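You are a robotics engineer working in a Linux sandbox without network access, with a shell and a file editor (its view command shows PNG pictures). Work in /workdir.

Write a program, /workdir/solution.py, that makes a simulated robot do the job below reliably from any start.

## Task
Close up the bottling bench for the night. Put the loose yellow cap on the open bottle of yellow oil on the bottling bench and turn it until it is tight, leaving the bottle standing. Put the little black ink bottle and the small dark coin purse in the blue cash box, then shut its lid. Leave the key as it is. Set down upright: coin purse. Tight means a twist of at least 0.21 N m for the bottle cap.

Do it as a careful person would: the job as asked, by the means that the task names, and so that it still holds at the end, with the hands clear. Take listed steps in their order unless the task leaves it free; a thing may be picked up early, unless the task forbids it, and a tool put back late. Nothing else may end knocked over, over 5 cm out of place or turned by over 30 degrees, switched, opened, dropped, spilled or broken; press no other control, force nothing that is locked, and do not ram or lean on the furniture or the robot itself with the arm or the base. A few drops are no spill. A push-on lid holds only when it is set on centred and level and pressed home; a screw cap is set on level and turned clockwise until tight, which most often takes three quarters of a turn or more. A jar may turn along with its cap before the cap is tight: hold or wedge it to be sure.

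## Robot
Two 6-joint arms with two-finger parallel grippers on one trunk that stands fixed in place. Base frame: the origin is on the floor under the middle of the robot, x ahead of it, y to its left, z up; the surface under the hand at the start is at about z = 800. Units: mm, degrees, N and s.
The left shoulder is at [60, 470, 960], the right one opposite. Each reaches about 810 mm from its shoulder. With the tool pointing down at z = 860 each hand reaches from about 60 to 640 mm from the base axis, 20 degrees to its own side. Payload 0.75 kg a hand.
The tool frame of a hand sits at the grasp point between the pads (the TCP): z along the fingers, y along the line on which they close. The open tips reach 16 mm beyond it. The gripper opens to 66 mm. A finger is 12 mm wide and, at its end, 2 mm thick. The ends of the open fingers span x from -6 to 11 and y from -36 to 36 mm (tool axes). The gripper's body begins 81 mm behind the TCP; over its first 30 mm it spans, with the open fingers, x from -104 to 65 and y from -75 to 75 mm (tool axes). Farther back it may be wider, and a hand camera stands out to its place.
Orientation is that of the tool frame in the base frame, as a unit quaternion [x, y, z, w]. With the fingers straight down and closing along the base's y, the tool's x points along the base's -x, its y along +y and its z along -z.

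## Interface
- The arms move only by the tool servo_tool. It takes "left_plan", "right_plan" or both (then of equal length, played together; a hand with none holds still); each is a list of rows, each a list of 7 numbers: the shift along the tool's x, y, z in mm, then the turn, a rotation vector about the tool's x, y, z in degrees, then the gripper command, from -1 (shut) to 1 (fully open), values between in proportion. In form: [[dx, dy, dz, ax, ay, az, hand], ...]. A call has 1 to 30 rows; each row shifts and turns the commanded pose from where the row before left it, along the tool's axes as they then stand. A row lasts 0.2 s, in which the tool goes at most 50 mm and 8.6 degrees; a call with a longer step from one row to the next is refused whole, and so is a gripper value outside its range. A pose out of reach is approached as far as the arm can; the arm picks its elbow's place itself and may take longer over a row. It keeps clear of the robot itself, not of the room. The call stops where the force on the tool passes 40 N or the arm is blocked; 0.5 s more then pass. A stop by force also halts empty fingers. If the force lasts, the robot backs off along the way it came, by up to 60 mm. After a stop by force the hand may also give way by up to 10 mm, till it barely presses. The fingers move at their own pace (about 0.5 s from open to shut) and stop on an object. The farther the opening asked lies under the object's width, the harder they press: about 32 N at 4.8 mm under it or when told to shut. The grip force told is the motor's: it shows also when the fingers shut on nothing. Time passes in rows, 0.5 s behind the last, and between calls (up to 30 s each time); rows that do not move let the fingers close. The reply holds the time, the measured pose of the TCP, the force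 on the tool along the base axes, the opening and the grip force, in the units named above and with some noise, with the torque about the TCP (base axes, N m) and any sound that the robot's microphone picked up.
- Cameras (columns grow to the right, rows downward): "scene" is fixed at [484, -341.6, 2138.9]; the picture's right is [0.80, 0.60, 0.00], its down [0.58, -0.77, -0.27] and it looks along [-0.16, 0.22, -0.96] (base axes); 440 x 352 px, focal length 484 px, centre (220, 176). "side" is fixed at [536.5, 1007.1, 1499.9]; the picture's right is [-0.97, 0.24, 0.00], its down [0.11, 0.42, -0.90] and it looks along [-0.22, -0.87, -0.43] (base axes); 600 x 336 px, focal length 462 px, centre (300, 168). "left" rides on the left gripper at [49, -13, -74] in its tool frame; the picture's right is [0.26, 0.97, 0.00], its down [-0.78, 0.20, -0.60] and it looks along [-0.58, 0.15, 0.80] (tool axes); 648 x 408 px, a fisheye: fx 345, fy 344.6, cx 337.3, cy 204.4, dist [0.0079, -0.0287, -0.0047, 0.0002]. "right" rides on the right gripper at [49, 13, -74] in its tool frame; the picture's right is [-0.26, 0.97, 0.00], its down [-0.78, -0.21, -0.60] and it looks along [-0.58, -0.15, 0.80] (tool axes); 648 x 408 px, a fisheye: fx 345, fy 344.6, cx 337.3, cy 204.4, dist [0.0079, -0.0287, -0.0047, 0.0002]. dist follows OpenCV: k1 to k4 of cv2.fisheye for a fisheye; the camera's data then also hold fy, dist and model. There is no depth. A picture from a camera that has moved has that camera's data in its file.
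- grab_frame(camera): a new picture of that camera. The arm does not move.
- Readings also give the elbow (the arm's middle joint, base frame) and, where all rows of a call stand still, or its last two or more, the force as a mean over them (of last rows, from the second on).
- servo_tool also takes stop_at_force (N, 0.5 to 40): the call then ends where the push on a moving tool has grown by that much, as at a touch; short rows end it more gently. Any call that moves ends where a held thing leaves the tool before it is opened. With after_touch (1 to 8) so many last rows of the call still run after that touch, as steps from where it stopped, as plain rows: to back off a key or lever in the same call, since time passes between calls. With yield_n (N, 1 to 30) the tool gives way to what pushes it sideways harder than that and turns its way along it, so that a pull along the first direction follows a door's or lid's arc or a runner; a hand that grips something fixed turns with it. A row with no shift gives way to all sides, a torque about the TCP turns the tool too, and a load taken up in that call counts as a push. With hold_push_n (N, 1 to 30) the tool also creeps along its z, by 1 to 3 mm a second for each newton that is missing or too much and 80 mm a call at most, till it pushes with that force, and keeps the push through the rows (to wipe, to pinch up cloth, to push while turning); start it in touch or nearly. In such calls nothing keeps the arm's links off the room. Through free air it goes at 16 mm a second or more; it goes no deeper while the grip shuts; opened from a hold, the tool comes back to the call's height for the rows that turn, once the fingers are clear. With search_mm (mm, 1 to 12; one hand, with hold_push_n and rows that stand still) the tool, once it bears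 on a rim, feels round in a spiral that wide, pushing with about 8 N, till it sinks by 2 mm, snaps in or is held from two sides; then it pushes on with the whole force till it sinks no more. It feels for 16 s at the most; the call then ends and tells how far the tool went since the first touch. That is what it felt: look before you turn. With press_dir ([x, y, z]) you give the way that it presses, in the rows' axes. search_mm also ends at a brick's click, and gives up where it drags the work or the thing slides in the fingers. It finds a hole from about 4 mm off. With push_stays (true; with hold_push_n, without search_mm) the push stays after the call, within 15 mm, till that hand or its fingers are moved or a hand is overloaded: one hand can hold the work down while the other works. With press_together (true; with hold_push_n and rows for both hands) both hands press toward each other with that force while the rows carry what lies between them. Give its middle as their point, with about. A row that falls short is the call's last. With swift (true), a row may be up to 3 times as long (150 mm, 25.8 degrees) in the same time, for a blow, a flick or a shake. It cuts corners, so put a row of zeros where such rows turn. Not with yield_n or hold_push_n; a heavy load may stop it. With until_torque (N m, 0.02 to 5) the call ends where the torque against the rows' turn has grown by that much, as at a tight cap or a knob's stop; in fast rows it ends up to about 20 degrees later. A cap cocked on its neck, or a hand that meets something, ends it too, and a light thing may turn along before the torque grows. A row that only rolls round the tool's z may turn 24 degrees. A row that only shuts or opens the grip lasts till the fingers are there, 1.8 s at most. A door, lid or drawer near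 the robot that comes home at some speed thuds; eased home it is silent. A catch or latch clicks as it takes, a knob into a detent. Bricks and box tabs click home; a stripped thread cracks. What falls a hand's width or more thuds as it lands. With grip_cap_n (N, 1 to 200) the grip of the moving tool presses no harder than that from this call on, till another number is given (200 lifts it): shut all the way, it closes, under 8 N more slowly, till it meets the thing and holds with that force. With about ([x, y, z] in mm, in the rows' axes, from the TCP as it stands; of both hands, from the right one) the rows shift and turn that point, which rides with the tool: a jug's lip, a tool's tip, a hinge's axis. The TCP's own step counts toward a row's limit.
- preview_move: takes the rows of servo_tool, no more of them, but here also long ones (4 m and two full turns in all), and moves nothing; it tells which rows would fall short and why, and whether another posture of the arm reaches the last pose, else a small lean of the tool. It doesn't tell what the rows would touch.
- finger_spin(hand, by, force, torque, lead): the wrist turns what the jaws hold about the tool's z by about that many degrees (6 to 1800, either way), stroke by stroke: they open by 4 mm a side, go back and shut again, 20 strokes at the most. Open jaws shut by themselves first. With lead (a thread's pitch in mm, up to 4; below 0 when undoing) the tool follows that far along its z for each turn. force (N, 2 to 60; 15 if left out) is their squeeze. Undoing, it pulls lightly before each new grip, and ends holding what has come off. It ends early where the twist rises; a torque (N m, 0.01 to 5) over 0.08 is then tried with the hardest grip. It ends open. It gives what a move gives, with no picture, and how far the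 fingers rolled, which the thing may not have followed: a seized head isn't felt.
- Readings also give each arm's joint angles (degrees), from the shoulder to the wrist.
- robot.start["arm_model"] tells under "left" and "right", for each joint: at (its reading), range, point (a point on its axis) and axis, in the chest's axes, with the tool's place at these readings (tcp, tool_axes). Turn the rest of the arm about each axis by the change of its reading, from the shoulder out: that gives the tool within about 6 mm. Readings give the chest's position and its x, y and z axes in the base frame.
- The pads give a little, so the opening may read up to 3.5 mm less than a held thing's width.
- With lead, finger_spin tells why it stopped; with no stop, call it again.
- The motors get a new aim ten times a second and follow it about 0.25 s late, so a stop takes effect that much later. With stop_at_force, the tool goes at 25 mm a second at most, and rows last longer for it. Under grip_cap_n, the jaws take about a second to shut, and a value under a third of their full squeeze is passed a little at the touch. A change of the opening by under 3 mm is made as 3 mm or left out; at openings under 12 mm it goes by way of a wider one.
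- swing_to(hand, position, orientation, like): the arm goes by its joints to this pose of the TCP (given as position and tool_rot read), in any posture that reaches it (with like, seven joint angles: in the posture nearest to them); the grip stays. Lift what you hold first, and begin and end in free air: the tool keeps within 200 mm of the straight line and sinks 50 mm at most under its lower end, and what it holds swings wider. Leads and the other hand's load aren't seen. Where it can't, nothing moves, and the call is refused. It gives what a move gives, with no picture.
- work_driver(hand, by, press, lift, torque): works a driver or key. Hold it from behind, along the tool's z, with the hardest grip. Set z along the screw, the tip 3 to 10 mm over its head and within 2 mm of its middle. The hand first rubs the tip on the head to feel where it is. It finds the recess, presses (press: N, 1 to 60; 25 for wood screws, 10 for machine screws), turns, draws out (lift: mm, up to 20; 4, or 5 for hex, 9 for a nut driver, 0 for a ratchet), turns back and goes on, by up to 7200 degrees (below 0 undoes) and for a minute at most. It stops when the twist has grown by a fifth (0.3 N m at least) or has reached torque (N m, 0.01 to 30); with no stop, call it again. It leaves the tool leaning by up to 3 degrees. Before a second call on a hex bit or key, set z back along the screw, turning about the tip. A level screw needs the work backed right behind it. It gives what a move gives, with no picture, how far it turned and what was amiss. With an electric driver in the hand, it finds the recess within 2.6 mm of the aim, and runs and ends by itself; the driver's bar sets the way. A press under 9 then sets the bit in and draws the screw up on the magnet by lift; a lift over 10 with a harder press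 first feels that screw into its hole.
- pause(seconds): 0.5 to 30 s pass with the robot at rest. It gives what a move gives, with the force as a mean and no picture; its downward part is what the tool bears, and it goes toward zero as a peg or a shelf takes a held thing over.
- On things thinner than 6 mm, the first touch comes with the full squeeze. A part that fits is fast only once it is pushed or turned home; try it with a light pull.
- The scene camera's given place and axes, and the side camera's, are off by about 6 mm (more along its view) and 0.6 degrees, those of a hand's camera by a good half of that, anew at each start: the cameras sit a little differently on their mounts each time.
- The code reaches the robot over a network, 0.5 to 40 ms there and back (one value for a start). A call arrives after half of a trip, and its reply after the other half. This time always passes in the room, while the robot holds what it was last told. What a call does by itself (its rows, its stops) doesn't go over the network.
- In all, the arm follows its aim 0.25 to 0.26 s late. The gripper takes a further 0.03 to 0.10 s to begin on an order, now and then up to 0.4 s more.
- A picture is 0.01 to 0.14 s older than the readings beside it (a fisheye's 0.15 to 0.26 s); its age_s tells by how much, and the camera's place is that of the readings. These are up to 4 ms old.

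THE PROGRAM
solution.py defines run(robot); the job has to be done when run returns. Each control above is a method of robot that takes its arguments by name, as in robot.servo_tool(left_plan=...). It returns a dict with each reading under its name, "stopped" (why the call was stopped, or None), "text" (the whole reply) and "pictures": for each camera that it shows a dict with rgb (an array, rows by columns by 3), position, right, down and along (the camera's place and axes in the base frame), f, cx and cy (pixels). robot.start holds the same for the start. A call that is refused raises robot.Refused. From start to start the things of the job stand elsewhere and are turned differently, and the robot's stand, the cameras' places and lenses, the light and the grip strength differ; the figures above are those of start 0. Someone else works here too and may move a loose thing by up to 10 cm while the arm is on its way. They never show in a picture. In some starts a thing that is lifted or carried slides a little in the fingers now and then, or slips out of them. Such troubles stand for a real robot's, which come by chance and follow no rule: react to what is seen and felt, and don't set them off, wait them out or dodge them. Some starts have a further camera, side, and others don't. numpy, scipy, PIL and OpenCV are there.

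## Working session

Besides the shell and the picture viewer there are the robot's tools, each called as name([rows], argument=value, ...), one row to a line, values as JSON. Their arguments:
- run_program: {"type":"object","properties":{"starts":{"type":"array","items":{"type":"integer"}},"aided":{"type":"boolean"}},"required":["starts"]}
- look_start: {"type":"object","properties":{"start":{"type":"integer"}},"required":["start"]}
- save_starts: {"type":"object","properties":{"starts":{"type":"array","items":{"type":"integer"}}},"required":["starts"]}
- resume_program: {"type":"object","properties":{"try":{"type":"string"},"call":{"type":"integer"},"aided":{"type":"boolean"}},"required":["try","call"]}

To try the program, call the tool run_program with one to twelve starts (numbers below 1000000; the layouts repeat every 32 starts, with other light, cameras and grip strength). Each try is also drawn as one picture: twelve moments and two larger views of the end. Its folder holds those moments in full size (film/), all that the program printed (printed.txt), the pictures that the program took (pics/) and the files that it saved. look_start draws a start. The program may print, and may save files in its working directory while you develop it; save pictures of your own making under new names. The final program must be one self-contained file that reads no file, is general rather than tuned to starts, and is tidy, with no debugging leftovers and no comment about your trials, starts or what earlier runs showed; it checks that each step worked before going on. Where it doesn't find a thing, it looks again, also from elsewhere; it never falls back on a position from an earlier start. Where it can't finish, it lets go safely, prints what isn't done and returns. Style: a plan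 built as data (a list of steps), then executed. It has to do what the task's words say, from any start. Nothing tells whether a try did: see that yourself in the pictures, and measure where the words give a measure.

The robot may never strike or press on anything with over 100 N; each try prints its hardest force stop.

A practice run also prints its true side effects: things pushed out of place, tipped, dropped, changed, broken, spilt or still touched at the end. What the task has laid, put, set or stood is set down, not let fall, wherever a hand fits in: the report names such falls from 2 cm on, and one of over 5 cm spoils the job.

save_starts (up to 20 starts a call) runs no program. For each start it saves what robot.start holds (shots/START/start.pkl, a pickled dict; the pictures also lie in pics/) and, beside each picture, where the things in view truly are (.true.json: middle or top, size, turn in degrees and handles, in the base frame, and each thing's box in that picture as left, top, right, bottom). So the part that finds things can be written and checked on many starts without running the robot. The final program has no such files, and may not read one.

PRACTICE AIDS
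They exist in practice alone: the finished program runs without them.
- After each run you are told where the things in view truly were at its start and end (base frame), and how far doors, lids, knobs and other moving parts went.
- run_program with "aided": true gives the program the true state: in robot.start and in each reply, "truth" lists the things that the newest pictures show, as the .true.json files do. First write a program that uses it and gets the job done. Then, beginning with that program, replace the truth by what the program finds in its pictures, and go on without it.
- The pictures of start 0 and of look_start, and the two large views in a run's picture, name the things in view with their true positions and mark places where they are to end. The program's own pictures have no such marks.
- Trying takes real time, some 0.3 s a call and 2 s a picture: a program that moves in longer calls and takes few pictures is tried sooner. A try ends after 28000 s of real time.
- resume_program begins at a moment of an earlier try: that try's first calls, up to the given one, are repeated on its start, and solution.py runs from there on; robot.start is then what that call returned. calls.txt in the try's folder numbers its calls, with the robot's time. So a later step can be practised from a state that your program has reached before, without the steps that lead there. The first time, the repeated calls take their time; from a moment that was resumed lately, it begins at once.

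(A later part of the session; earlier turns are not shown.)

```bash
cd /workdir && cat parts/p4_outline.py parts/p5_arm.py
```

```text
# ---------------------------------------------------------------- things

UPRIGHT, TOPPLED = np.eye(3), rot([-90, 0, 0]) @ rot([0, 0, 90])
PLAIN = 0.024       # the most detail that a plain surface shows


def rings(*circles, count=40):
    """Points on level circles, each given as (radius, height)."""
    angles = np.linspace(0, 2 * np.pi, count, endpoint=False)
    return np.vstack([np.column_stack([r * np.cos(angles), r * np.sin(angles), np.full(count, z)]) for r, z in circles])


def rounded_box(low, high, radius):
    """Points on the corners of a box with rounded edges."""
    spokes = lattice([0, 1], [0, 1], [0, 1])[1:]
    middle, half = (np.array(high) + low) / 2, (np.array(high) - low) / 2
    corner = half - radius + radius * spokes / norm(spokes)[:, None]
    return np.vstack([middle + corner * signs for signs in lattice([-1, 1], [-1, 1], [-1, 1])])


def block(low, high, radius=0.0):
    """A solid to keep clear of, a box with its upright edges rounded: rows of middle, axes, half sizes and radius."""
    return np.vstack([(np.array(high) + low) / 2, np.eye(3), (np.array(high) - low) / 2, [radius, radius, 0]])


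def column(radius, low, high):
    return block([-radius, -radius, low], [radius, radius, high], radius)


def posed(solids, pose):
    solids = np.array(solids)
    solids[:, 0], solids[:, 1:4] = pose.outward(solids[:, 0]), pose.axes @ solids[:, 1:4]
    return list(solids)


def distances(points, solids):
    """Distance of each point from the nearest solid; negative inside."""
    solids = np.asarray(solids)
    beyond = abs((points - solids[:, :1]) @ solids[:, 1:4]) - solids[:, 4:5] + solids[:, 5:]

    def joined(first, second):
        return np.hypot(np.maximum(first, 0), np.maximum(second, 0)) + np.minimum(np.maximum(first, second), 0)

    return joined(joined(beyond[..., 0], beyond[..., 1]) - solids[:, 5:, 0], beyond[..., 2]).min(0)


class Thing:
    """A thing's shape about the middle of its foot, and its pose.

    Subclasses give the convex parts that show its colour and the solids to keep clear of.
    """

    name = colour = None
    period = 0          # turn about the vertical after which it looks the same; 0 if it is round
    state = 0.0         # a measure that changes its shape, where it has one
    rests = (UPRIGHT,)  # the ways in which it can rest; each comes from the one before by a fall to the left
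    mark = None         # where the outline does not tell foot from top: a grid on a detail that does, and how far round it shows
    grip_span = 0.0     # how far along its x from the middle it may be gripped
    pivoting = 1.0      # how far it is taken to turn between the pads; large only where its outline shows that

    def __init__(self, pose=standing(0, 0, 0)):
        self.pose = pose

    def at(self, pose=None, state=None):
        other = copy.copy(self)
        other.pose, other.state = pose or self.pose, self.state if state is None else state
        return other

    def varied(self, values, frame=np.eye(3)):
        """A copy shifted and turned about its middle, along a frame's axes, and with its state changed."""
        return self.at(self.pose.turned(frame @ values[3:6], self.middle()).shifted(frame @ values[:3]), self.state + values[6])

    def rested(self, height=BENCH_Z):
        return self.at(self.pose.shifted(UP * (height - np.vstack([self.pose.place, *self.parts()])[:, 2].min())))

    def lies(self):
        """Whether it is on its side."""
        return abs(tilt(self.pose.axes) - 90) < 45

    def lies_flat(self):
        """Whether it is on one of the faces by which it is gripped."""
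        return self.pose.axes[2, 1] > 0.7

    def gripped(self, heading, turn, lean, along, height):
        """A copy posed in the frame of a tool that takes it, with the width that it has between those fingers.

        A lying thing can also be taken by its foot and top, beside any clasp; one that lies flat has to be.
        """
        yaw, width = heading + turn, type(self).width
        if self.period or tilt(self.pose.axes) > 45:
            yaw = bearing(self.pose.axes[:, 2 * self.lies()]) + 180 * (turn > 0)
        if self.lies() and (abs(turn) > 85 or self.lies_flat()):
            width = np.vstack(self.shape())[:, 2].max()
            yaw, along, height = yaw + 90, np.sign(along) * self.grip_span, width / 2
        point = self.pose.outward([along, 0, height])
        held = self.at(hand_pose(point + UP * max(BENCH_Z + 8.5 - point[2], 0), yaw, lean, PINCH).inverse() @ self.pose)
        held.width = width
        return held

    def middle(self):
        return self.pose.outward(self.shape()[0].mean(0))

    def parts(self):
        return [self.pose.outward(part) for part in self.shape()]

    def core(self, share):
        """Points inside, this share of the way from each part's middle to its surface."""
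        return np.vstack([part.mean(0) + share * (part[::5] - part.mean(0)) for part in self.parts()])

    def solids(self):
        return posed(self.bulk(), self.pose)


class Cap(Thing):
    name, colour, width, grip_heights, pivoting = "bottle cap", "yellow", 31.0, (8.5, 8.5), 6.0
    rests = (UPRIGHT, TOPPLED, rot([-90, 0, 0]) @ TOPPLED)
    mark = rings((2, 0.5), (5, 0.5), (8, 0.5), (11, 0.5)).reshape(4, -1, 3), 72
    SHAPE = [rings((15.5, 0.5), (15.6, 14.5))]

    def shape(self):
        return self.SHAPE

    def bulk(self):
        return [column(15.5, 0, 15)]


class Ink(Thing):
    name, colour, width, grip_heights = "ink bottle", "dark", 26.5, (10, 25)
    rests = (UPRIGHT, TOPPLED)
    SHAPE = [rings((12.5, 0), (13, 26)), rings((8.7, 24), (8.7, 51))]

    def shape(self):
        return self.SHAPE

    def bulk(self):
        return [column(13.5, 0, 36), column(9, 36, 51)]


class Purse(Thing):
    name, colour, width, grip_heights, grip_span, period = "coin purse", "dark", 26.0, (17, 46), 18, 180
    rests = (UPRIGHT, TOPPLED, TOPPLED @ TOPPLED)
    mark = lattice(range(-9, 10, 3), [0], [61, 62.5, 64]).reshape(7, -1, 3), 107
    SHAPE = [rounded_box([-34.4, -12.5, 0], [34.4, 12.5, 56.5], 9.5)]

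    def shape(self):
        return self.SHAPE

    def bulk(self):
        return [block([-35, -13, 0], [35, 13, 65], 5)]


class Bottle(Thing):
    """The oil is what shows; the state is its depth."""

    name, colour, width, grip_heights, state = "oil bottle", "oil", 29.0, (210, 210), 150.0
    HEIGHT, BY_THE_CAP = 224.0, (220.5, 220.5)

    def seated_cap(self):
        return Cap(self.pose.shifted(UP * (self.HEIGHT - 9)))

    def holds(self, thing):
        return norm(thing.middle() - self.seated_cap().middle()) < 15

    def shape(self):
        return [rings((28, 4), (28, self.state))]

    def bulk(self):
        return [column(31, 0, 185), column(22, 185, 200), column(15, 200, self.HEIGHT)]


class CappedBottle(Cap):
    """Another clear bottle, which shows only by its cap."""

    name, rests, mark = "capped bottle", (UPRIGHT,), None
    SHAPE = [Cap.SHAPE[0] + UP * 212.5]

    def bulk(self):
        return Bottle().bulk() + [column(16, 212, 228)]


class CashBox(Thing):
    """x runs along the hinge and y from the lock to the hinge; the state is the lid's angle."""

    name, colour, period, state = "cash box", "blue", 360, 80.0
    FLOOR, WIDE_OPEN = 4.0, 105.0
    BODY, LID = rounded_box([-125, -82, 0], [125, 82, 55], 1), rounded_box([-125, -170, 0], [125, -2, 29], 5)

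    def hinge(self):
        """The lid's frame in that of the box."""
        return Pose(np.array([0.0, 86.0, 55.0]), rot([-self.state, 0, 0]))

    def holds(self, thing):
        return (abs(self.pose.inward(thing.middle())) < [122, 81, 55]).all()

    def shape(self):
        return [self.BODY, self.hinge().outward(self.LID)]

    def bulk(self):
        def walls(front, back, height):
            return ([block([-125, y, 0], [125, y + 3, height]) for y in (front, back - 3)]
                    + [block([x, front, 0], [x + 3, back, height]) for x in (-125, 122)])

        lock_and_key, top = block([-18, -113, 20], [18, -70, 44]), block([-125, -171, 24], [125, 0, 29])
        hook, handle = block([-8, -168, -21], [8, -152, 24]), block([-50, -110, 29], [50, -60, 38])
        return walls(-84, 84, 55) + [lock_and_key] + posed(walls(-171, 0, 29) + [top, hook, handle], self.hinge())


# ---------------------------------------------------------------- finding things

def colour_mask(view, colour):
    red, blue, bright = view.red, view.blue, view.bright
    if colour == "yellow":
        return (blue < -0.4) & (red > 0.01) & (bright > -1.1)
    if colour == "oil":
        return (blue + 3 * red < -0.17) & (blue < -0.08) & (abs(red) < 0.13) & (bright > -0.9)
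    if colour == "blue":
        return (view.cold > 0.12) & (blue > 0.35)
    return (bright < -0.72) & (blue - red < 0.5) & (red > -0.2)


def edge_image(view, colour):
    """An image whose values rise from a thing of this colour to what surrounds it."""
    red, green, blue = np.moveaxis(view.rgb, 2, 0)
    if colour == "yellow":
        return 60 * np.clip(view.blue - 3 * view.red, -1.1, 0.1)
    if colour == "oil":
        return 180 * np.clip(view.blue + 3 * view.red, -0.6, 0.05)
    if colour == "blue":
        return 1.2 * red - blue
    return np.maximum(green, 2 * blue - red)


def trace_outline(view, parts):
    """Evenly spread spots on the visible outline of convex parts: two corner indices and a share each."""
    points, polygons = np.vstack(parts), [view.polygon(part) for part in parts]
    spacing = max(2.0, sum(cv2.arcLength(polygon, True) for polygon in polygons) / 160)
    spots, offset = [], 0
    for part, own in zip(parts, polygons):
        first = view.hull(part) + offset
        second, offset = np.roll(first, -1), offset + len(part)
        ends = np.r_[0, np.cumsum(norm(view.project(points[second]) - view.project(points[first])) + 1e-6)]
        where = np.interp(np.arange(spacing / 2, ends[-1], spacing), ends, np.arange(len(ends)))
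        first, second, share = first[np.int32(where)], second[np.int32(where)], where % 1
        pixels = view.project(points[first] + (points[second] - points[first]) * share[:, None])
        spots += [spot for *spot, pixel in zip(first, second, share, pixels)
                  if all(cv2.pointPolygonTest(other, tuple(pixel), True) < -2 for other in polygons if other is not own)]
    return [np.array(each) for each in zip(*spots)]


def fit_outline(views, thing, spread, reaches, frame=np.eye(3)):
    """The thing, varied within the spread till its outline lies on the pictures' edges.

    Edges are sought within each reach in turn. Also gives the share of the visible outline that found a sharp edge.
    """
    basis = np.eye(7)[np.flatnonzero(spread)]
    values, support = np.zeros(len(basis)), 0.0
    images = [edge_image(view, thing.colour) for view in views]
    for reach in reaches:
        parts, sightings, credits = thing.varied(values @ basis, frame).parts(), [], []
        points = np.vstack(parts)
        for view, image in zip(views, images):
            outline = trace_outline(view, parts)
            if not outline:
                continue
            first, second, share = outline
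            tangents = points[second] - points[first]
            pixels, normals = edge_normals(view, points[first] + tangents * share[:, None], tangents)
            span = np.clip(round(reach * view.focal[0] / norm(points.mean(0) - view.place)), 2, 30)
            offsets, rises = find_edges(image, pixels, normals, span)
            found = pixels + normals * offsets[:, None]
            visible = view.is_free(pixels) & view.is_free(found - 2 * normals) & view.is_free(found + 2 * normals)
            sharpness = np.clip((rises - 3) / 12, 0, 1)
            weights = visible * sharpness * 2 / max(span, 3)
            sightings.append((view, first, second, share[:, None], found, normals * weights[:, None]))
            credits.append(np.where(visible, np.minimum(1.5 * sharpness, 1), np.nan))
        if not sightings:
            break

        def misfit(guess):
            moved = np.vstack(thing.varied(guess @ basis, frame).parts())
            return np.concatenate([((view.project(moved[a] + (moved[b] - moved[a]) * share) - found) * normals).sum(1)
                                   for view, a, b, share, found, normals in sightings])

        values = robust_fit(misfit, values, basis @ spread, 1.2)[0]
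        credits = np.concatenate(credits) * (abs(misfit(values)) < 1)
        support = np.nansum(credits) / max(np.isfinite(credits).sum(), 10)
    return thing.varied(values @ basis, frame), support


def views_of(thing, views, others):
    """The pictures that show some of a thing, less what other things hide of it."""
    points, shown = np.vstack(thing.parts()), []
    for view in views:
        if view.is_free(view.project(points)).any():
            rays = np.linspace(points[::9], view.place, 60, endpoint=False)[1:].reshape(-1, 3)
            view = view.without([part for other in others if distances(rays, other.solids()).min() < 3
                                 for part in other.parts()])
            shown += [view] if view.is_free(view.project(points)).mean() > 0.15 else []
    return shown


def likeness(views, thing):
    """Up to 1, by how far a thing is seen whole and its colour fills its outline and ends there."""
    contrasts, shares = [0.0], [0.15]
    for view in views:
        inside, coloured = view.silhouette(thing.parts()), colour_mask(view, thing.colour)
        margin = int(np.clip(np.sqrt(inside.sum()) / 4, 2, 12))
        around = cv2.dilate(inside, np.ones((2 * margin + 1,) * 2, np.uint8)) - inside
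        filled, spilled = ((coloured * area * view.free).sum() / ((area * view.free).sum() + 3) for area in (inside, around))
        contrasts.append(filled - spilled)
        shares.append(view.is_free(view.project(np.vstack(thing.parts()))).mean())
    return np.average(contrasts, weights=shares) * max(shares)


def colour_spots(views, thing, count):
    """Places on the bench where the pictures agree on a patch of a thing's colour and size."""
    size = np.sqrt(np.prod(np.ptp(np.vstack(thing.parts()), axis=0)[:2]))
    xs, ys = np.arange(212, 780, size / 8), np.arange(-650, 650, size / 8)
    grid = lattice(xs, ys, [thing.middle()[2]]).reshape(-1, len(ys), 3)
    votes, voters = 0.0, 1.0
    for view in views:
        seen = view.sample(np.dstack([colour_mask(view, thing.colour) * view.free, view.free]), grid)
        inner, outer = blur(seen, 2.2), blur(seen, 9)
        votes = votes + np.maximum(inner[..., 0] - inner[..., 1] * outer[..., 0] / (outer[..., 1] + 0.01), 0)
        voters = voters + inner[..., 1]
    votes = votes / voters ** 0.7
    peaks = (votes == cv2.dilate(votes, np.ones((9, 9), np.uint8))) & (votes > 0.05)
    return grid[peaks][np.argsort(-votes[peaks])[:count]]


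def best_fill(views, thing, spot):
    """The place near a spot, and the turn, at which most of a thing shows its colour."""
    middle, size = thing.middle(), np.ptp(np.vstack(thing.parts()), axis=0)[:2].max()
< truncated lines 334-383 >
...iew, guess):
    """The middle of a bottle's mouth seen from above: the point about which the picture is most ringed."""
    image = np.dstack([2 * view.blue, view.bright])
    spokes = rings(*[(radius, 0) for radius in np.arange(8, 17, 0.3)], count=72).reshape(-1, 72, 3)

    def ringed(centre):
        steps = np.tanh(np.diff(view.sample(image, centre + spokes), axis=0) / 0.04)
        return ((steps * view.sample(view.free, centre + spokes)[1:, :, None]).mean(1) ** 2).sum()

    for step in (0.7, 0.1):
        guess = max(guess + lattice(*[np.arange(-9, 10) * step] * 2, [0]), key=ringed)
    return guess, ringed(guess)


# ---------------------------------------------------------------- arms

WIDE_OPEN = 66.0
CUBE = lattice(*[[-1, 0, 1]] * 3)
MARGIN = 22.0                           # room kept around the arm in free moves
TOUCH = 4.0                             # force beyond friction from which the tool counts as borne
STIFFNESS = np.array([2500, 2300, 3200, np.inf, np.inf, np.inf])    # of the joints that press, in N mm a degree
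# Balls (x, y, z, radius) that hold one finger, y counted from its pad, and the rest of the hand.
FINGER_BALLS = np.array([[3, 2, 12, 5.5], [2, 5, 2, 8.5], [-5, 9, -13, 10], [6, 9, -13, 10], [-10, 14, -33, 13],
                         [9, 14, -33, 13], [-10, 19, -58, 19], [10, 19, -58, 19]])
HAND_BALLS = np.array([[x, y, -96, 21] for x in (-14, 14) for y in (-58, -29, 0, 29, 58)]
                      + [[-85, 0, -110, 35], [-50, 0, -122, 25], [47, 0, -88, 28], [0, 0, -128, 38], [0, 0, -165, 33]])
# Balls on the forearm: share of the way from wrist to elbow, inward shift along the wrist's axis, radius.
FOREARM_BALLS = np.array([[share, 0, 30] for share in np.arange(0, 0.85, 0.08)] + [[0.27, 22, 28], [0.92, 0, 45]])


class Arm:
    """Moves one arm by its joint angles, clear of given solids, and knows what it holds."""

    def __init__(self, robot, side):
        self.robot, self.side, self.reply = robot, side, robot.start
        self.chain = Chain(robot.start, side)
        self.aim, self.opening = self.joints(), WIDE_OPEN
        self.play = np.zeros(6)     # where each joint stands in its band of friction, from -1 to 1
        self.held = None            # the thing in the fingers, posed in the tool's frame
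        self.random = np.random.default_rng(0)

    def reading(self, name):
        return np.array(self.reply[f"{self.side}_{name}"], float)

    def read_pose(self):
        return Pose(self.reading("position"), Rotation.from_quat(self.reading("tool_rot")).as_matrix())

    def joints(self):
        return self.chain.inverse(*self.read_pose())[0]

    def tool(self):
        return self.chain.true_tool(self.joints())

    def load(self):
        """The held thing, posed in the room."""
        return self.held.at(self.tool() @ self.held.pose)

    def levers(self):
        """For each joint, its torque per force on the tool."""
        axes, points = self.chain.forward(self.joints())[2:]
        return np.cross(axes, points[4] - points)

    def borne(self):
        """The upward force on the tool beyond friction, reckoned at the shoulder, where friction shows least."""
        lever, friction = self.levers()[1], (self.chain.softness(self.joints())[1] * STIFFNESS)[1]
        return lever @ self.reading("ft_force") / lever[2] - friction / abs(lever[2])

    def heading(self, point):
        return bearing(point - self.chain.shoulder)

    def look(self):
        view = View(self.robot.grab_frame(camera=self.side)["pictures"][self.side])
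        view.ride_on(self.chain, self.read_pose(), self.reading("grip_width"))
        return view

    def balls(self, joints, held, opening):
        """Centres and radii of balls that hold the arm and its load at these true joint angles; the hand's come first."""
        position, axes, joint_axes, points = self.chain.forward(joints)
        balls = [HAND_BALLS] + [(FINGER_BALLS + [0, opening / 2, 0, 0]) * [1, side, 1, 1] for side in (-1, 1)]
        if held:
            middle, *_, half, _ = held.bulk()[0]
            centres = held.pose.outward(middle + CUBE * (half - half.min()))
            balls.append(np.column_stack([centres, np.full(len(centres), half.min())]))
        balls = np.vstack(balls)
        centres = np.vstack([position + balls[:, :3] @ axes.T, (points[1] + 2 * points[2]) / 3,
                             points[4] + FOREARM_BALLS[:, :2] @ [points[2] - points[4], -np.sign(points[0, 1]) * joint_axes[4]]])
        return centres + self.chain.error[Chain.BASE], np.r_[balls[:, 3], 45, FOREARM_BALLS[:, 2]]

    def clearance(self, joints, solids, held, opening):
        """Least distance of the arm and its load from the solids, and of the hand's body from the bench."""
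        centres, radii = self.balls(joints, held, opening)
        return min((distances(centres, solids) - radii).min(), (centres[:, 2] - radii)[:len(HAND_BALLS)].min() - BENCH_Z - 4)

    def reach(self, pose):
        """The true joint angles for a pose, and how far it lies within the arm's reach and limits."""
        joints, spare = self.chain.inverse(pose.place - self.chain.error[Chain.BASE], pose.axes)
        motors = joints - self.chain.error[Chain.OFFSET]
        slack = min(*(motors - self.chain.limits[:, 0]), *(self.chain.limits[:, 1] - motors), motors[2] - 20, motors[4] - 12)
        return joints, min(2 * (spare - 4), 14 + spare / 4, 3 * (slack - 3))

    def room(self, pose, solids, held=None, opening=0.0):
        """The lesser of reach and clearance at a pose."""
        joints, spare = self.reach(pose)
        return min(spare, self.clearance(joints, solids, held, opening))

    def span(self, first, last):
        """A measure in mm of the way between two sets of joint angles."""
        marks = [Pose(*self.chain.forward(joints)[:2]).outward([[0, 0, 30], [-110, 0, -110], [0, 0, -200]])
                 for joints in (first, last)]
        return norm(marks[0] - marks[1]).mean() + 0.5 * abs(first - last).max()

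    def route(self, goal, solids):
        """A short, clear way from the present true joint angles to the goal's, with up to two stops between."""
        nodes, opening = [self.reach(self.tool())[0], goal], self.reading("grip_width")
        solids = np.array(solids + [block([200, -900, 0], [1000, 900, BENCH_Z + 15])])

        def tool(joints):
            return Pose(*self.chain.forward(joints)[:2])

        ends = [(tool(node).place, self.clearance(node, solids, self.held, opening)) for node in nodes]

        def is_clear(joints):
            place = tool(joints).place
            needed = min(MARGIN, *(room - 3 + 0.1 * norm(place - end) for end, room in ends))
            return self.clearance(joints, solids, self.held, opening) >= needed

        @functools.lru_cache(None)
        def length(edge):
            return self.span(*(nodes[k] for k in edge)) + 20

        @functools.lru_cache(None)
        def is_open(edge):
            return all(map(is_clear, self.random.permutation(np.linspace(*(nodes[k] for k in edge), int(length(edge) / 8)))))

        for batch in range(10):
            firsts = [k for k in range(2, len(nodes)) if is_open((0, k))]
            lasts = [k for k in range(2, len(nodes)) if is_open((k, 1))]
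            ways = [(0, 1)] + [tuple(dict.fromkeys((0, first, last, 1))) for first in firsts for last in lasts]
            for edges in sorted((list(zip(way, way[1:])) for way in ways), key=lambda edges: sum(map(length, edges))):
                if all(map(is_open, edges)):
                    return [(nodes[first], nodes[last]) for first, last in edges]
            for _ in range(150):
                share, size = np.clip(self.random.uniform(-0.4, 1.4), 0, 1), self.random.uniform(0.1, 1 + 0.15 * batch)
                pose = tool(nodes[0] + share * (goal - nodes[0]))
                outward = towards(self.heading(pose.place) - 90) * self.random.uniform(-10, 60)
                pose = pose.turned(size * (outward + self.random.normal(0, 12, 3)), pose.place)
                joints, spare = self.reach(pose.shifted(size * self.random.normal(150 * UP, 70)))
                if spare > 5 and tool(joints).place[0] > 230 and is_clear(joints):
                    nodes.append(joints)
        raise Failed(f"the {self.side} arm has no clear way")

    def follow(self, path, retries=2):
        """Send the motors' aim through these joint angles, one a row, and come to rest.

        With the elbow nearly straight, the joints' friction alone can read as the force limit; such a stop is retried.
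        """
        path = [*path, path[-1]]
        for first in range(0, len(path), 30):
            aims, joints = [self.aim] + path[first:first + 30], self.joints()
            poses = [Pose(*self.chain.forward(aim)[:2]) for aim in aims]
            steps = [before.inverse() @ after for before, after in zip(poses, poses[1:])]
            rows = [np.r_[step.place, rotvec(step.axes), 2 * self.opening / WIDE_OPEN - 1].tolist() for step in steps]
            try:
                self.reply, self.aim = self.robot.servo_tool(**{f"{self.side}_plan": rows}), aims[-1]
            except self.robot.Refused as refusal:
                raise Failed(str(refusal)) from refusal
            moved = self.joints() - joints
            sag, friction = self.chain.softness(joints)
            strain = (aims[-1] - aims[0] - moved) / friction
            self.play = np.clip(self.play + strain + 2 * (moved - np.clip(moved, -0.25, 0.25)), -1, 1)
            if self.reply["stopped"]:
                self.aim, self.play = self.joints(), -sag / friction
                if not retries or self.aim[2] > 55 or "force" not in self.reply["stopped"]:
                    raise Failed(self.reply["stopped"])
                rest = path[norm(path[:-1] - self.aim).argmin():-1]
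                return self.follow([*np.linspace(self.aim, rest[0], 5)[1:-1], *rest], retries - 1)
            if self.held and self.reading("grip_width") < 0.4 * self.held.width:
                lost, self.held = self.held, None
                raise Failed(f"the {lost.name} has left the fingers")

    def sweep(self, goal, pace=1.0):
        """Go straight to these joint angles, starting and ending softly."""
        way = np.linspace(self.joints(), goal, 9)
        poses = [Pose(*self.chain.forward(joints)[:2]) for joints in way]
        rows = 8 * max(max(norm(after.place - before.place) / 46, norm(rotvec(before.axes.T @ after.axes)) / 8)
                       for before, after in zip(poses, poses[1:])) / pace
        times = np.linspace(0, 1, int(rows) + 5)[1:-1]
        speeds = np.minimum(np.minimum(times, 1 - times) * (len(times) + 1) / 3, 1)
        sense = np.tanh((goal - way[0]) / 0.3)
        first, last = (joints + sag + sense * friction for joints in way[::8] for sag, friction in [self.chain.softness(joints)])
        self.follow([(self.aim + first) / 2, *(first + np.outer(np.cumsum(speeds) / speeds.sum(), last - first))])

    def step(self, goal):
        """Shift each motor's aim by what its joint lacks to these angles, and by most of its play if it turns back."""
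        lack = np.clip(goal - self.joints(), -8, 8)
        slack = (np.sign(lack) - self.play) * self.chain.softness(goal)[1] * np.clip(abs(lack) - 0.1, 0, 0.8)
        self.ease_to(self.aim + slack + lack, self.aim + slack)

    def ease_to(self, aim, first=None):
        """Bring the motors' aim a short way, through a first one if given."""
        first = self.aim if first is None else first
        self.follow(np.linspace(first, aim, 3 + int(abs(aim - first) @ [1, 1, 0.7, 0.5, 0.5, 0.5] / 4))[1:])

    def move_to(self, pose, solids):
        """Go to a pose around the solids: in sweeps where there is room, else in small steps."""
        (goal, spare), opening = self.reach(pose), self.reading("grip_width")
        if spare < 0 or self.clearance(goal, solids, self.held, opening) < -3:
            raise Failed(f"the {self.side} arm has no room at {np.round(pose.place)}")
        for first, last in self.route(goal, solids):
            way = np.linspace(first, last, int(self.span(first, last) / 8) + 2)[1:]
            for tight, run in itertools.groupby(way, lambda joints: self.clearance(joints, solids, self.held, opening) < 16):
                motors = [joints - self.chain.offsets(joints) for joints in run]
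                for angles in motors if tight else []:
                    self.step(angles)
                if not tight:
                    self.sweep(motors[-1], 0.6 if self.held else 1.0)

    def nudge(self, pose):
        """One step toward a pose, but not down against what bears the tool; gives what the tool then lacks."""
        rise = max(self.tool().place[2] - pose.place[2], 0) if self.borne() > TOUCH else 0
        self.step(self.chain.motor_angles(*pose.shifted(UP * rise)))
        return pose.place - self.tool().place

    def settle(self, pose, within):
        """Work against the joints' friction till the tool is this near a pose, or just clear of what bears it there."""
        goal = pose
        for _ in range(12):
            if self.borne() > TOUCH:
                self.relax()
                goal = pose.shifted(UP * max(self.tool().place[2] + 1 - pose.place[2], 0))
            if norm((goal.place - self.tool().place) * [1, 1, 0.5]) > within:
                self.nudge(goal)
        gap = norm(pose.place - self.tool().place)
        if gap > within + 4.5:
            raise Failed(f"the {self.side} hand stays {gap:.0f} mm off its aim")

    def glide(self, goal, step=7.0):
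        """Go along a line in steps, each of which makes up for what the last one lacked."""
        start = self.tool()
        count = int(max(norm(goal.place - start.place) / step, norm(rotvec(start.axes.T @ goal.axes)) / 4)) + 1
        for share in np.linspace(0, 1, count + 1)[1:]:
            if norm(self.nudge(start.toward(goal, share))) > step + 9:
                raise Failed(f"something holds the {self.side} hand back")

    def lower(self, pose, depth):
        """Go down through a pose till the tool is borne or this far below it; gives its height over the pose."""
        for height in np.arange(self.tool().place[2] - pose.place[2] - 1.5, -depth - 1, -1.5):
            if -self.nudge(pose.shifted(UP * height))[2] > 8 or self.borne() > TOUCH:
                break
        self.relax()
        return self.tool().place[2] - pose.place[2]

    def relax(self):
        """Stay in place, pressing on nothing."""
        self.ease_to(self.joints() + self.chain.softness(self.joints())[0])
        self.play[:] = 0

    def push(self, force, gain):
        """The change of aim that goes this share of the way to pressing straight down with a force."""
        return gain * self.levers() @ (self.reading("ft_force") - UP * force) / STIFFNESS

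    def grip(self, opening):
        self.opening = min(opening, WIDE_OPEN)
        self.follow([self.aim])
```

```bash
cd /workdir && sed -n 328,396p parts/p4_outline.py; cat parts/p7_plan.py; cat parts/dbg.py; cat parts/exp13.py
```

```text
    return grid[peaks][np.argsort(-votes[peaks])[:count]]


def best_fill(views, thing, spot):
    """The place near a spot, and the turn, at which most of a thing shows its colour."""
    middle, size = thing.middle(), np.ptp(np.vstack(thing.parts()), axis=0)[:2].max()
    points = np.vstack([thing.core(0.5), thing.core(0.9)])
    period = 360 if thing.lies() else thing.period
    places = spot + lattice(*[np.linspace(-0.4, 0.4, 11) * size] * 2, [0])
    yaws = np.arange(0, max(period, 1), 10)
    trials = np.vstack([places[:, None] + (points - middle) @ rot(UP * yaw).T for yaw in yaws])
    fill = sum(view.sample(blur(np.float32(colour_mask(view, thing.colour) - 0.7) * view.free, 2), trials).sum(1)
               for view in views)
    turn, place = divmod(fill.argmax(), len(places))
    return thing.at(thing.pose.turned(UP * yaws[turn], middle).shifted(places[place] - middle))


def refine(views, thing, others, reach):
    """Fit a resting thing to the pictures; also gives a score, near 1 if it is there and None if it is out of sight.

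    The score allows for the box's blue tinting what stands in it, and for glare and shadow spoiling the colours.
    """
    views = views_of(thing, views, others)
    if not views:
        return thing, None
    turns, changes = thing.period or thing.lies(), type(thing).state and len(views) > 1
    spread = [reach, reach, 0, 0, 0, 10 * bool(turns), 10 * bool(changes)]
    thing, support = fit_outline(views, thing, spread, np.geomspace(reach, 2, 4))
    tinted = any(other.colour == "blue" and other.holds(thing) for other in others)
    return thing, support * max(likeness(views, thing) * (2 if tinted else 1), 0.15)


def search(views, thing, others):
    """The best match on the bench for a resting thing, and its score."""
    size = np.ptp(np.vstack(thing.parts()), axis=0)[:2].max()
    spots = colour_spots(views, thing, 2 if size > 100 else 16)
    found = [refine(views, best_fill(views, thing, spot), others, 5 + size / 10) for spot in spots]
    taken = [solid for other in others for solid in other.solids()]
    found = [(each, score) for each, score in found if score and not (taken and distances(each.core(0.7), taken).min() < 0)]
    return max(found + [(thing, 0.0)], key=lambda match: match[1])


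def right_way_round(views, thing):
    """A thing, or its twin with foot and top swapped if the pictures show more of the mark on that."""
    def detail(each):
        grid, angle = each.pose.outward(each.mark[0]), each.mark[1]
        outward = grid.mean((0, 1)) - each.middle()
        return np.median([abs(np.diff(view.sample(view.bright, grid), 2, axis=0)).mean()
                          for view in views for ray in [view.place - each.middle()]
                          if view.chain and view.is_free(view.project(np.vstack(grid))).all()
                          and outward @ ray > np.cos(np.radians(angle)) * norm(outward) * norm(ray)] or [PLAIN])

    return max(thing, thing.at(thing.pose.turned(180 * thing.pose.axes[:, int(thing.lies_flat())], thing.middle())), key=detail)


def find_neck(view, guess):
    """The middle of a bottle's mouth seen from above: the point about which the picture is most ringed."""
    image = np.dstack([2 * view.blue, view.bright])
    spokes = rings(*[(radius, 0) for radius in np.arange(8, 17, 0.3)], count=72).reshape(-1, 72, 3)

    def ringed(centre):
        steps = np.tanh(np.diff(view.sample(image, centre + spokes), axis=0) / 0.04)
        return ((steps * view.sample(view.free, centre + spokes)[1:, :, None]).mean(1) ** 2).sum()

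    for step in (0.7, 0.1):
        guess = max(guess + lattice(*[np.arange(-9, 10) * step] * 2, [0]), key=ringed)
    return guess, ringed(guess)


# ---------------------------------------------------------------- the plan

# A step needs the results of some earlier ones; those do nothing while their result still holds.
Step = namedtuple("Step", "name action arguments needs", defaults=((), ()))
SURVEY = Step("find the things", Job.survey)
FETCH = Step("bring the bottle in reach", Job.fetch_bottle)
SEAT = Step("set the cap on", Job.seat_cap, needs=[FETCH])
TIGHTEN = Step("tighten the cap", Job.tighten_cap, needs=[SEAT])
RETURN = Step("put the bottle back", Job.return_bottle)
CLEAR = Step("clear the way into the box", Job.open_lid)
INK = Step("stow the ink", Job.stow, (Ink, Purse))
PURSE = Step("stow the purse", Job.stow, (Purse,))
SHUT = Step("shut the lid", Job.shut_lid, needs=[INK, PURSE])
LEAVE = Step("draw the hands back", Job.empty_hands)
PLAN = [SURVEY, FETCH, SEAT, TIGHTEN, RETURN, CLEAR, INK, PURSE, SHUT, LEAVE]
ATTEMPTS = 4


def carry_out(job, step):
    """Try a step, and after each mishap look around and try again; tells whether it worked."""
    for _ in range(ATTEMPTS):
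        try:
            if job.in_doubt:
                job.recover()
                for earlier in step.needs:
                    earlier.action(job, *earlier.arguments)
            job.in_doubt = False
            step.action(job, *step.arguments)
            return True
        except Failed as mishap:
            job.in_doubt = True
            print(f"Trying to {step.name}: {mishap}.")
    return False


def run(robot):
    job, undone = Job(robot), []
    for step in PLAN:
        if any(earlier in undone for earlier in step.needs) or not carry_out(job, step):
            undone.append(step)
            carry_out(job, LEAVE)
    print("Not done: " + "; ".join(step.name for step in undone) + "." if undone else "The bench is closed up.")




# ================= development logging
import pickle, time, sys, traceback, builtins, os
np.set_printoptions(suppress=True,linewidth=200)
def log(*a):
    with open('log.txt','a') as f: builtins.print(*[np.round(x,2) if isinstance(x,(np.ndarray,float,np.floating)) else x for x in a],file=f)
def print(*a): builtins.print(*a); log('##',*a)
JL=[]; PICS=[]; TRUTH={}; NCALL=[0]; JOB=[None]
def _note(r):
    out=[]
    for t in r.get('truth') or []:
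        if t['name'] in('oil bottle','bottle cap','ink bottle','coin purse','cash box','cash box lid','cash box key') and 'centre' in t and not(t['name']=='bottle cap' and t['centre'][1]>300):
            v=[t['now']] if 'now' in t else [int(x) for x in t['centre']+[t['yaw'],t['tilt']]]
            if TRUTH.get(t['name'])!=v: TRUTH[t['name']]=v; out.append(t['name'].replace('bottle','').replace('cash box ','').strip()+str(v).replace(',',''))
    return ' '.join(out)
def _wrap(cls,name,after):
    f=getattr(cls,name) if cls else globals()[name]
    @functools.wraps(f)
    def g(*a,**k):
        r=None
        try: r=f(*a,**k); return r
        finally: after(r,*a)
    setattr(cls,name,g) if cls else globals().__setitem__(name,g)
def _where(): return '/'.join([f.name for f in traceback.extract_stack() if f.filename==_where.__code__.co_filename and f.name not in('g','_where','_follow','_look','_fit','run','step','nudge','ease_to','<lambda>','<genexpr>','<module>','main')][-2:])
def _follow(r,a,path,*_):
    JL.append((a.side,_where(),a.aim.copy(),a.joints(),a.held and a.held.name,a.reading('ft_force'),a.reading('ft_torque'))); p=a.tool(); ex=[l for l in a.reply['text'].split('\n') if not l.startswith(('left_','right_','clock','chest','right joints','left joints','stops so far'))]
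    lag=a.read_pose().place-a.chain.forward(a.aim)[0]
    log(NCALL[0],a.side[0],_where(),np.round(p.place,1),'lag',np.int32(np.round(lag)),'J6',round(a.joints()[5]),'F',np.int32(np.round(a.reading('ft_force'))),'Tz',a.reading('ft_torque')[2],'w',a.reading('grip_width'),_note(a.reply),*ex)
_wrap(Arm,'follow',_follow)
def _pack(v): return v if isinstance(v,dict) else {k:(np.uint8(x) if k=='rgb' else x) for k,x in v.__dict__.items() if k not in('red','blue','bright','cold','texture','covered')}
def _look(v,*a):
    if v is not None:
        v.n=len(PICS); v.tag=_where(); PICS.append(v)
        for k,w in enumerate(PICS[:-1]):
            if not isinstance(w,dict) and JOB[0] and JOB[0].map and w not in JOB[0].map.views: PICS[k]=_pack(w)
_wrap(Arm,'look',_look); _wrap(Job,'scene',_look)
FITS=[]
def _fit(r,views,thing,*a):
    if r and len(views)==1 and 'search' not in [f.name for f in traceback.extract_stack()]:
        t=r[0]; FITS.append((views[0].n,t.name,t.parts(),r[1])); log('  fit',views[0].n,_where(),t.name,np.round(t.pose.place,1),'d',np.round(t.middle()-thing.middle(),1),'yaw',round(bearing(t.pose.axes[:,0])),'tilt',round(tilt(t.pose.axes),1),'state',round(t.state,1),'sup',r[1])
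_wrap(None,'fit_outline',_fit)
_wrap(None,'refine',lambda r,*a:r and 'search' not in [f.name for f in traceback.extract_stack()] and log('  refine',r[0].name,r[0].pose.place,r[0].state,r[1]))
_wrap(None,'search',lambda r,*a:r and log('  search',r[0].name,r[0].pose.place,round(bearing(r[0].pose.axes[:,0])),round(tilt(r[0].pose.axes)),r[0].state,r[1]))
_wrap(None,'find_neck',lambda r,v,g:r and log('  neck',v.n,r[0],'d',r[0]-g,r[1],'cam',v.place-r[0]))
_wrap(None,'optimise',lambda r,rate,b,f,*a:log('  opt',f[11:],r,*([] if r is None else [np.round(rate(r)[0])])))
_wrap(BenchMap,'calibrate',lambda r,m,V:log('  cal',r,m.agreement(m.links),V[0].chain.error))
_wrap(Job,'__init__',lambda r,j,robot:(JOB.__setitem__(0,j),log(_note(robot.start))))
_wrap(Job,'measure_load',lambda r,j,a:a.held and log('  held',a.held.middle(),a.held.pose.axes[:,2]*57.3))
class _Pk(pickle.Pickler):
    def persistent_id(self,o):
        if isinstance(o,type) and globals().get(o.__name__) is o and o.__module__==__name__: return o.__name__
        if isinstance(o,_Counted): return 'robot'
class _Un(pickle.Unpickler):
    def persistent_load(self,n): return ROBOT[0] if n=='robot' else globals()[n]
def _vget(v): return {k:(cv2.imencode('.png',np.uint8(np.round(x*127+127)))[1] if k in('texture','covered') else x) for k,x in v.__dict__.items() if k not in('rgb','red','blue','bright','cold','free')} if SAVING else v.__dict__
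View.__getstate__=_vget; SAVING=[]; ROBOT=[None]
def save_state(j):
    SAVING.append(1); _Pk(open(f'state{NCALL[0]}.pkl','wb')).dump(j); SAVING.clear(); log('  saved',NCALL[0])
def load_state(run,n):
    j=_Un(open(f'/workdir/runs/{run}/state{n}.pkl','rb')).load(); NCALL[0]=n; JOB[0]=j
    for v in j.map.views: v.texture,v.covered=[np.float32(x) if x.dtype!=np.uint8 else np.float32(cv2.imdecode(x,0))/127-1 for x in(v.texture,v.covered)]
    return j
class _Counted:
    def __init__(s,r): s._r=r; s.start=r.start; s.Refused=r.Refused
    def __getattr__(s,n):
        def f(**k): NCALL[0]+=1; return getattr(s._r,n)(**k)
        return f
def _stepped(name):
    f=getattr(Job,name)
    def g(j,*a):
        if j.map: save_state(j)
        log('STEP',name,*[x.name for x in a],_note(j.robot.start) if not TRUTH else ''); return f(j,*a)
    return g
_new={}
for _s in PLAN: _new[_s.name]=_s._replace(action=_stepped(_s.action.__name__),needs=[_new[n.name] for n in _s.needs])
PLAN=list(_new.values())
_run=run
def run(robot):
    t0=time.process_time(); robot=ROBOT[0]=_Counted(robot)
    try: _run(robot)
    except Exception: log(traceback.format_exc()); raise
    finally:
        log('cpu',time.process_time()-t0)
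        pickle.dump(dict(views=[{k:(tuple(x) if k=='mount' and x else x) for k,x in _pack(v).items() if k!='chain'} for v in PICS],fits=FITS,joints=JL,start={k:v for k,v in robot.start.items() if k!='pictures'}),open('data.pkl','wb'))
def aim_at(run,call,side):
    L=[int(l.split()[0]) for l in open(f'/workdir/runs/{run}/log.txt') if l.split()[1:2] in(['l'],['r'])]; J=pickle.load(open(f'/workdir/runs/{run}/data.pkl','rb'))['joints']
    return [j[2] for n,j in zip(L,J) if n<=call and j[0]==side][-1]


def run(robot):
    j=Job(robot); j.survey(); save_state(j); rng=np.random.default_rng(int(robot.start['left_position'][1]*10))
    for kind in (Cap,Purse,Ink):
        try:
            arm=j.pick(kind,j.aside(kind)); j.measure_load(arm); t=arm.tool()
            with contextlib.suppress(Failed): arm.move_to(t.shifted([0,25*np.sign(t.place[1]),rng.uniform(0,60)]).turned(t.axes[:,0]*rng.uniform(8,20),t.place),j.solids())
            arm.held=None; arm.grip(60); arm.grip(60); log('DROPPED',kind.name)
        except Failed as e:
            print('failed',kind.name,e)
    log('ROUND',len(PICS)); j.in_doubt=True
    for step in PLAN:
        if step.name in ('set the cap on','clear the way into the box','stow the ink','stow the purse','draw the hands back'): print(step.name,carry_out(j,step))
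```

```bash
cd /workdir && sed -n 1,300p parts/p6_job.py
```

```text
# ---------------------------------------------------------------- the job

HOVER = 45.0            # how far over a grasp the hand begins and ends
SPARE_OPENING = 14.0    # how much wider than a thing the fingers are opened
LEAST_ROOM = 2.0        # clearance under which a grasp is not tried
FOUND = 0.34            # score from which a search counts as a find
STROKE = 280.0          # how far the wrist turns the cap with one grip
RESISTS = 0.14          # torque reading from which the cap is near its seat
TIGHT = 0.21            # twist of a tight cap
# Where the left hand looks over the bench from, as x, y, z and yaw; the right hand's round is the mirror image.
ROUND = [(270, 430, 1150, 0), (350, 300, 1110, 40), (470, 320, 1110, 0), (420, 400, 1110, -70), (350, 300, 1110, -70),
         (330, 220, 1130, -10), (260, 160, 1130, 15), (255, 290, 1140, -35)]
PARK = (250, 500, 1160, 0)

# Where a thing may be put: a function from values to its pose and their bounds; then functions from that pose
# to further rooms and a cost, and to the poses by which the thing gets there; and the kind of thing it may touch.
Target = namedtuple("Target", "pose bounds rate way touches",
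                    defaults=(lambda pose: ([], 0.0), lambda pose: [pose.shifted(UP * HOVER), pose], None))


class NoRoom(Failed):
    """No pose of the hand was found that is in reach and clear of things."""


def optimise(rate, bounds, failure, least=LEAST_ROOM):
    """The values within bounds for which rate, which gives a list of rooms and a cost, is best."""
    def penalty(values):
        rooms, cost = rate(values)
        return (np.maximum(MARGIN - np.array(rooms), 0) ** 2).sum() / 15 + cost

    found = []
    for seed, enough in enumerate((12, 8, least)):
        found.append(differential_evolution(penalty, bounds, strategy="rand1bin", maxiter=12 * len(bounds), popsize=8, tol=0,
                                            atol=0.1, mutation=(0.3, 0.8), seed=seed, polish=False).x)
        values = min(found, key=penalty)
        if min(rate(values)[0]) >= enough:
            return values
    raise NoRoom(failure)


class Things(dict):
    """The things whose places are known, by kind."""

    def __missing__(self, kind):
        raise Failed(f"the {kind.name} is not to be seen")


class Job:
    """The robot, what it knows of the bench, and the steps of the job."""

    def __init__(self, robot):
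        self.robot, self.arms = robot, [Arm(robot, "right"), Arm(robot, "left")]
        self.map, self.things = None, Things()
        self.bottle_home = None     # where the bottle stood, if it had to be fetched
        self.torques = []           # the torque readings while the cap was turned
        self.in_doubt = False       # whether things may have changed since they were last seen

    # ---- looking

    def holder(self, kind):
        return next((arm for arm in self.arms if type(arm.held) is kind), None)

    def arm_for(self, kind):
        return self.holder(kind) or min(self.arms, key=lambda arm: norm(self.things[kind].middle() - arm.chain.shoulder))

    def others(self, *kinds):
        return [thing for kind, thing in self.things.items() if kind not in kinds and not self.holder(kind)]

    def solids(self, *without):
        platform = block([-300, -900, 0], [195, 900, BENCH_Z + 45])
        return [platform] + [solid for thing in self.others(*without) for solid in thing.solids()]

    def visit(self, arm, x, y, z, yaw):
        side = np.sign(arm.chain.shoulder[1])
        arm.move_to(hand_pose(np.array([x, side * y, z]), side * yaw), self.solids())

    def park(self, but=None):
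        for arm in self.arms:
            if arm is not but and norm(abs(arm.tool().place) - PARK[:3]) > 40:
                self.visit(arm, *PARK)

    def scene(self):
        self.park()
        view = View(self.robot.grab_frame(camera="scene")["pictures"]["scene"])
        if self.map:
            view.place, view.axes = self.map.scene.place, self.map.scene.axes
        return view

    def round(self, arm):
        """Pictures from a round over the bench, whose stops differ a little each time."""
        views = []
        arm.grip(0 if arm.held else WIDE_OPEN)
        for stop in ROUND:
            self.visit(arm, *(stop + arm.random.uniform([-15, -5, 0, -15], [5, 15, 10, 15])))
            views.append(arm.look().without(arm.load().parts() if arm.held else []))
        self.park()
        return views

    def find(self, views, kind):
        """Look for a thing where it was, then over the whole bench, standing or fallen; forget it if it is nowhere."""
        known, box = self.things.get(kind), self.things.get(CashBox)
        if known and known is not box and box and box.holds(known) and box.state < 45:
            return
        guesses = [self.things.pop(kind)] if known else []
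        if known and kind is CashBox:
            guesses += [known.at(state=0), known.at(state=known.WIDE_OPEN)]
        if kind is Cap and Bottle in self.things:
            guesses.append(self.things[Bottle].seated_cap())
        fits = [refine(views, guess, self.others(), 8) for guess in guesses]
        if not any(score and score >= FOUND for _, score in fits):
            rests = kind.rests if self.in_doubt else [UPRIGHT]
            fits = [search(views, kind(Pose(np.zeros(3), rest)).rested(), self.others()) for rest in rests]
        thing, score = max(fits, key=lambda fit: fit[1] or 0)
        if self.in_doubt and thing.mark and (thing.lies() or kind is Cap):
            thing = right_way_round(views_of(thing, views, self.others()), thing)
        if score >= FOUND:
            self.things[kind] = thing.rested(BENCH_Z + box.FLOOR) if CashBox in self.things and box.holds(thing) else thing

    def look_around(self):
        """Find all things anew, and calibrate the arms on the way if that is still to do."""
        views = [self.scene()]
        bench = self.map or BenchMap(views[0], [arm.chain for arm in self.arms])
        for arm in self.arms:
            views += self.round(arm)
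            if not self.map and not bench.calibrate(views[-len(ROUND):]):
                for each in self.arms:
                    each.chain.error[:] = 0
                raise Failed(f"the {arm.side} hand's pictures of the bench do not agree")
        self.map = bench
        for kind in (CashBox, Bottle, Cap, CappedBottle, Purse, Ink):
            if not self.holder(kind):
                self.find(views, kind)

    def confirm(self, kind, *views):
        """A thing's place as pictures show it, which has to be close to where it was."""
        known = self.things[kind]
        thing, score = refine(views, known, self.others(kind), 8)
        if not score or score < 0.06 or norm(thing.pose.place - known.pose.place) > 12:
            raise Failed(f"the {kind.name} is not seen where it should be")
        return thing

    def look_closely(self, arm, kind, learn=False):
        """A thing's place as the hand right over it sees it; the clear bottle shows too poorly from there."""
        if kind is Bottle:
            return self.things[kind]
        view = arm.look()
        if learn:
            self.map.learn(view)
        return self.confirm(kind, view)

    def measure_load(self, arm):
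        """See how the held thing sits in the fingers; a large slide has to fit clearly better than a small one."""
        view, tool, load = arm.look(), arm.tool(), arm.load()
        height = np.ptp(np.vstack(load.parts())[:, 2])

        def fit(slide, pivoting, reaches, credit=0.0):
            thing, support = fit_outline([view], load.at(load.pose.shifted(-UP * slide * height)),
                                         [4, 0.7, 4, 0.5, pivoting, 0.5, 0], reaches, tool.axes)
            return support + likeness([view], thing) + credit, support, thing

        fits = [fit(0, 0.5, (2, 1.5, 1), 0.15), fit(0, load.pivoting, (8, 5, 3, 1.5, 1))]
        fits += [fit(slide, load.pivoting, (3, 2, 1.5, 1)) for slide in (0.1, 0.2, 0.3, 0.4, 0.5)]
        _, support, thing = max(fits, key=lambda each: each[0])
        if support > 0.42:
            arm.held = thing.at(tool.inverse() @ thing.pose)

    # ---- places and grasps

    def in_box(self, kind, reserved=None):
        """The cash box's floor as a target, less some balls that are to stay free."""
        box = self.things[CashBox]

        def rate(pose):
            return [] if reserved is None else [(distances(reserved[0], kind(pose).solids()) - reserved[1]).min()], 0.0

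        return Target(lambda x, y, yaw: box.pose @ standing(x, y, box.FLOOR, yaw), [(-105, 105), (-65, 50), (-200, 200)], rate)

    def on_neck(self):
        """The bottle's mouth as a target for the cap.

        The cap fits more closely than the arm can aim. So it comes down tilted, with its low edge beside the neck,
        is drawn against the neck, which centres the two, and only then is levelled.
        """
        mouth = self.things[Bottle].pose.outward(UP * Bottle.HEIGHT)
        out = towards(self.arm_for(Cap).heading(mouth))

        def way(level):
            tilted = level.turned(20 * np.cross(out, UP), mouth)
            return [tilted.shifted(by * out + up * UP) for by, up in ((-4, HOVER), (-4, 14), (-4, 1.5), (2.5, 1.5))] + [
                level.shifted(2 * out - 3 * UP)]

        return Target(lambda yaw: standing(*mouth, yaw), [(-200, 200)], way=way, touches=Bottle)

    def on_bench(self, kind, near, more_rooms=lambda pose: []):
        """Bare wood as a target, close to a pose."""
        bare, (place, axes) = self.map.bare_wood(self.things[kind].middle()), kind(near).rested().pose

        def rate(pose):
            return [bare(pose.place) - 20, *more_rooms(pose)], 0.1 * norm(pose.place - place) + norm(pose.axes - axes)[0]

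        return Target(lambda x, y, yaw: Pose(np.array([x, y, place[2]]), rot(UP * yaw) @ axes),
                      [(250, 650), (-600, 600), (-200, 200)], rate)

    def aside(self, kind, axes=None):
        """Free bench in easy reach as a target, for a thing turned as given or as it last rested."""
        place = self.arm_for(kind).chain.shoulder * [1, 0.85, 1] + [340, 0, 0]
        return self.on_bench(kind, Pose(place, self.things[kind].pose.axes if axes is None else axes))

    @staticmethod
    def rate_placing(arm, held, target, values, solids):
        goal = target.pose(*values)
        (rooms, cost), (first, *_, last) = target.rate(goal), target.way(goal)
        return rooms + [arm.room(pose @ held.pose.inverse(), solids, held, held.width + SPARE_OPENING)
                        for pose in (first, last)], cost

    def plan_placing(self, arm, target):
        """The best pose for the held thing within a target."""
        solids = np.array(self.solids(target.touches))
        return target.pose(*optimise(lambda values: self.rate_placing(arm, arm.held, target, values, solids),
                                     target.bounds, f"no room to put the {arm.held.name} down", 0))

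    def plan_grasp(self, kind, target):
        """A thing as it is held by a grasp that leaves room both where it is and within a target, and its pose there."""
        arm, thing = self.arm_for(kind), self.things[kind]
        solids, around_target = np.array(self.solids(kind)), np.array(self.solids(kind, target.touches))
        heading = arm.heading(thing.middle())

        def rate(values):
            held = thing.gripped(heading, *values[:4])
            pose = thing.pose @ held.pose.inverse()
            rooms, cost = self.rate_placing(arm, held, target, values[4:], around_target)
            rooms += [arm.room(pose.shifted(UP * lift), solids, None, held.width + SPARE_OPENING) for lift in (0, HOVER)]
            return rooms, cost + abs(values[1:4]) @ [0.1, 0.3, 0.3]

        bounds = [(-170, 170), (-55, 42), (-thing.grip_span, thing.grip_span), thing.grip_heights] + target.bounds
        values = optimise(rate, bounds, f"no room to take the {thing.name}")
        return thing.gripped(heading, *values[:4]), target.pose(*values[4:])

    # ---- handling

    def pick(self, kind, target, lift=HOVER):
        """Take a thing in a way that suits a target, looking twice on the way down; gives the arm that holds it."""
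        arm = self.arm_for(kind)
        if type(arm.held) is kind:
            return arm
        if arm.held:
            self.empty_hands()
        held = self.plan_grasp(kind, target)[0]
        grasp = held.pose.inverse()
        self.park(but=arm)
        arm.grip(held.width + SPARE_OPENING)
        arm.move_to((self.things[kind].pose @ grasp).shifted(UP * HOVER), self.solids())
        self.things[kind] = self.look_closely(arm, kind, learn=True)
        pose = self.things[kind].pose @ grasp
        arm.settle(pose.shifted(UP * HOVER), 4)
        arm.glide(pose.shifted(UP * 6))
        arm.glide(pose, 3.5)
        thing = self.look_closely(arm, kind)
        arm.settle(thing.pose @ grasp, 1.2)
        arm.grip(0)
        width = arm.reading("grip_width")
        if abs(width + 1.5 - held.width) > 6:
            raise Failed(f"the fingers shut to {width:.0f} mm, so not on the {thing.name}")
        held = held.at(arm.tool().inverse() @ thing.pose)
        arm.held = held.at(held.pose.shifted([0, -held.pose.outward(grasp.outward(PINCH))[1], 0]))
        arm.glide(arm.tool().shifted(UP * lift))
        return arm

    def carry(self, arm, target):
        """Bring the held thing over its best place within a target; gives its pose there."""
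        self.measure_load(arm)
        goal = self.plan_placing(arm, target)
        arm.move_to(target.way(goal)[0] @ arm.held.pose.inverse(), self.solids())
        self.measure_load(arm)
        return goal

    def let_go(self, arm):
        thing, arm.held = arm.load(), None
        self.things[type(thing)] = thing
        above = arm.tool().shifted(UP * HOVER)
        arm.grip(thing.width + SPARE_OPENING)
        arm.glide(above, 5)

    def set_down(self, arm, goal):
        """Lower the held thing till it stands, let go, and see that it is there."""
        kind, pose = type(arm.held), goal @ arm.held.pose.inverse()
        arm.glide(pose.shifted(UP * 12))
        height = arm.lower(pose, 15)
        if height > 18:
            raise Failed(f"the {kind.name} was held up {height:.0f} mm over its place")
        self.let_go(arm)
        self.things[kind] = self.things[kind].at(goal)
        self.things[kind] = self.look_closely(arm, kind)

    def move(self, kind, target):
        arm = self.pick(kind, target)
        self.set_down(arm, self.carry(arm, target))

    def stand_up(self, kind):
        """If a thing has fallen, lay it aside, where the hand has room to lean, and undo its falls one by one."""
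```

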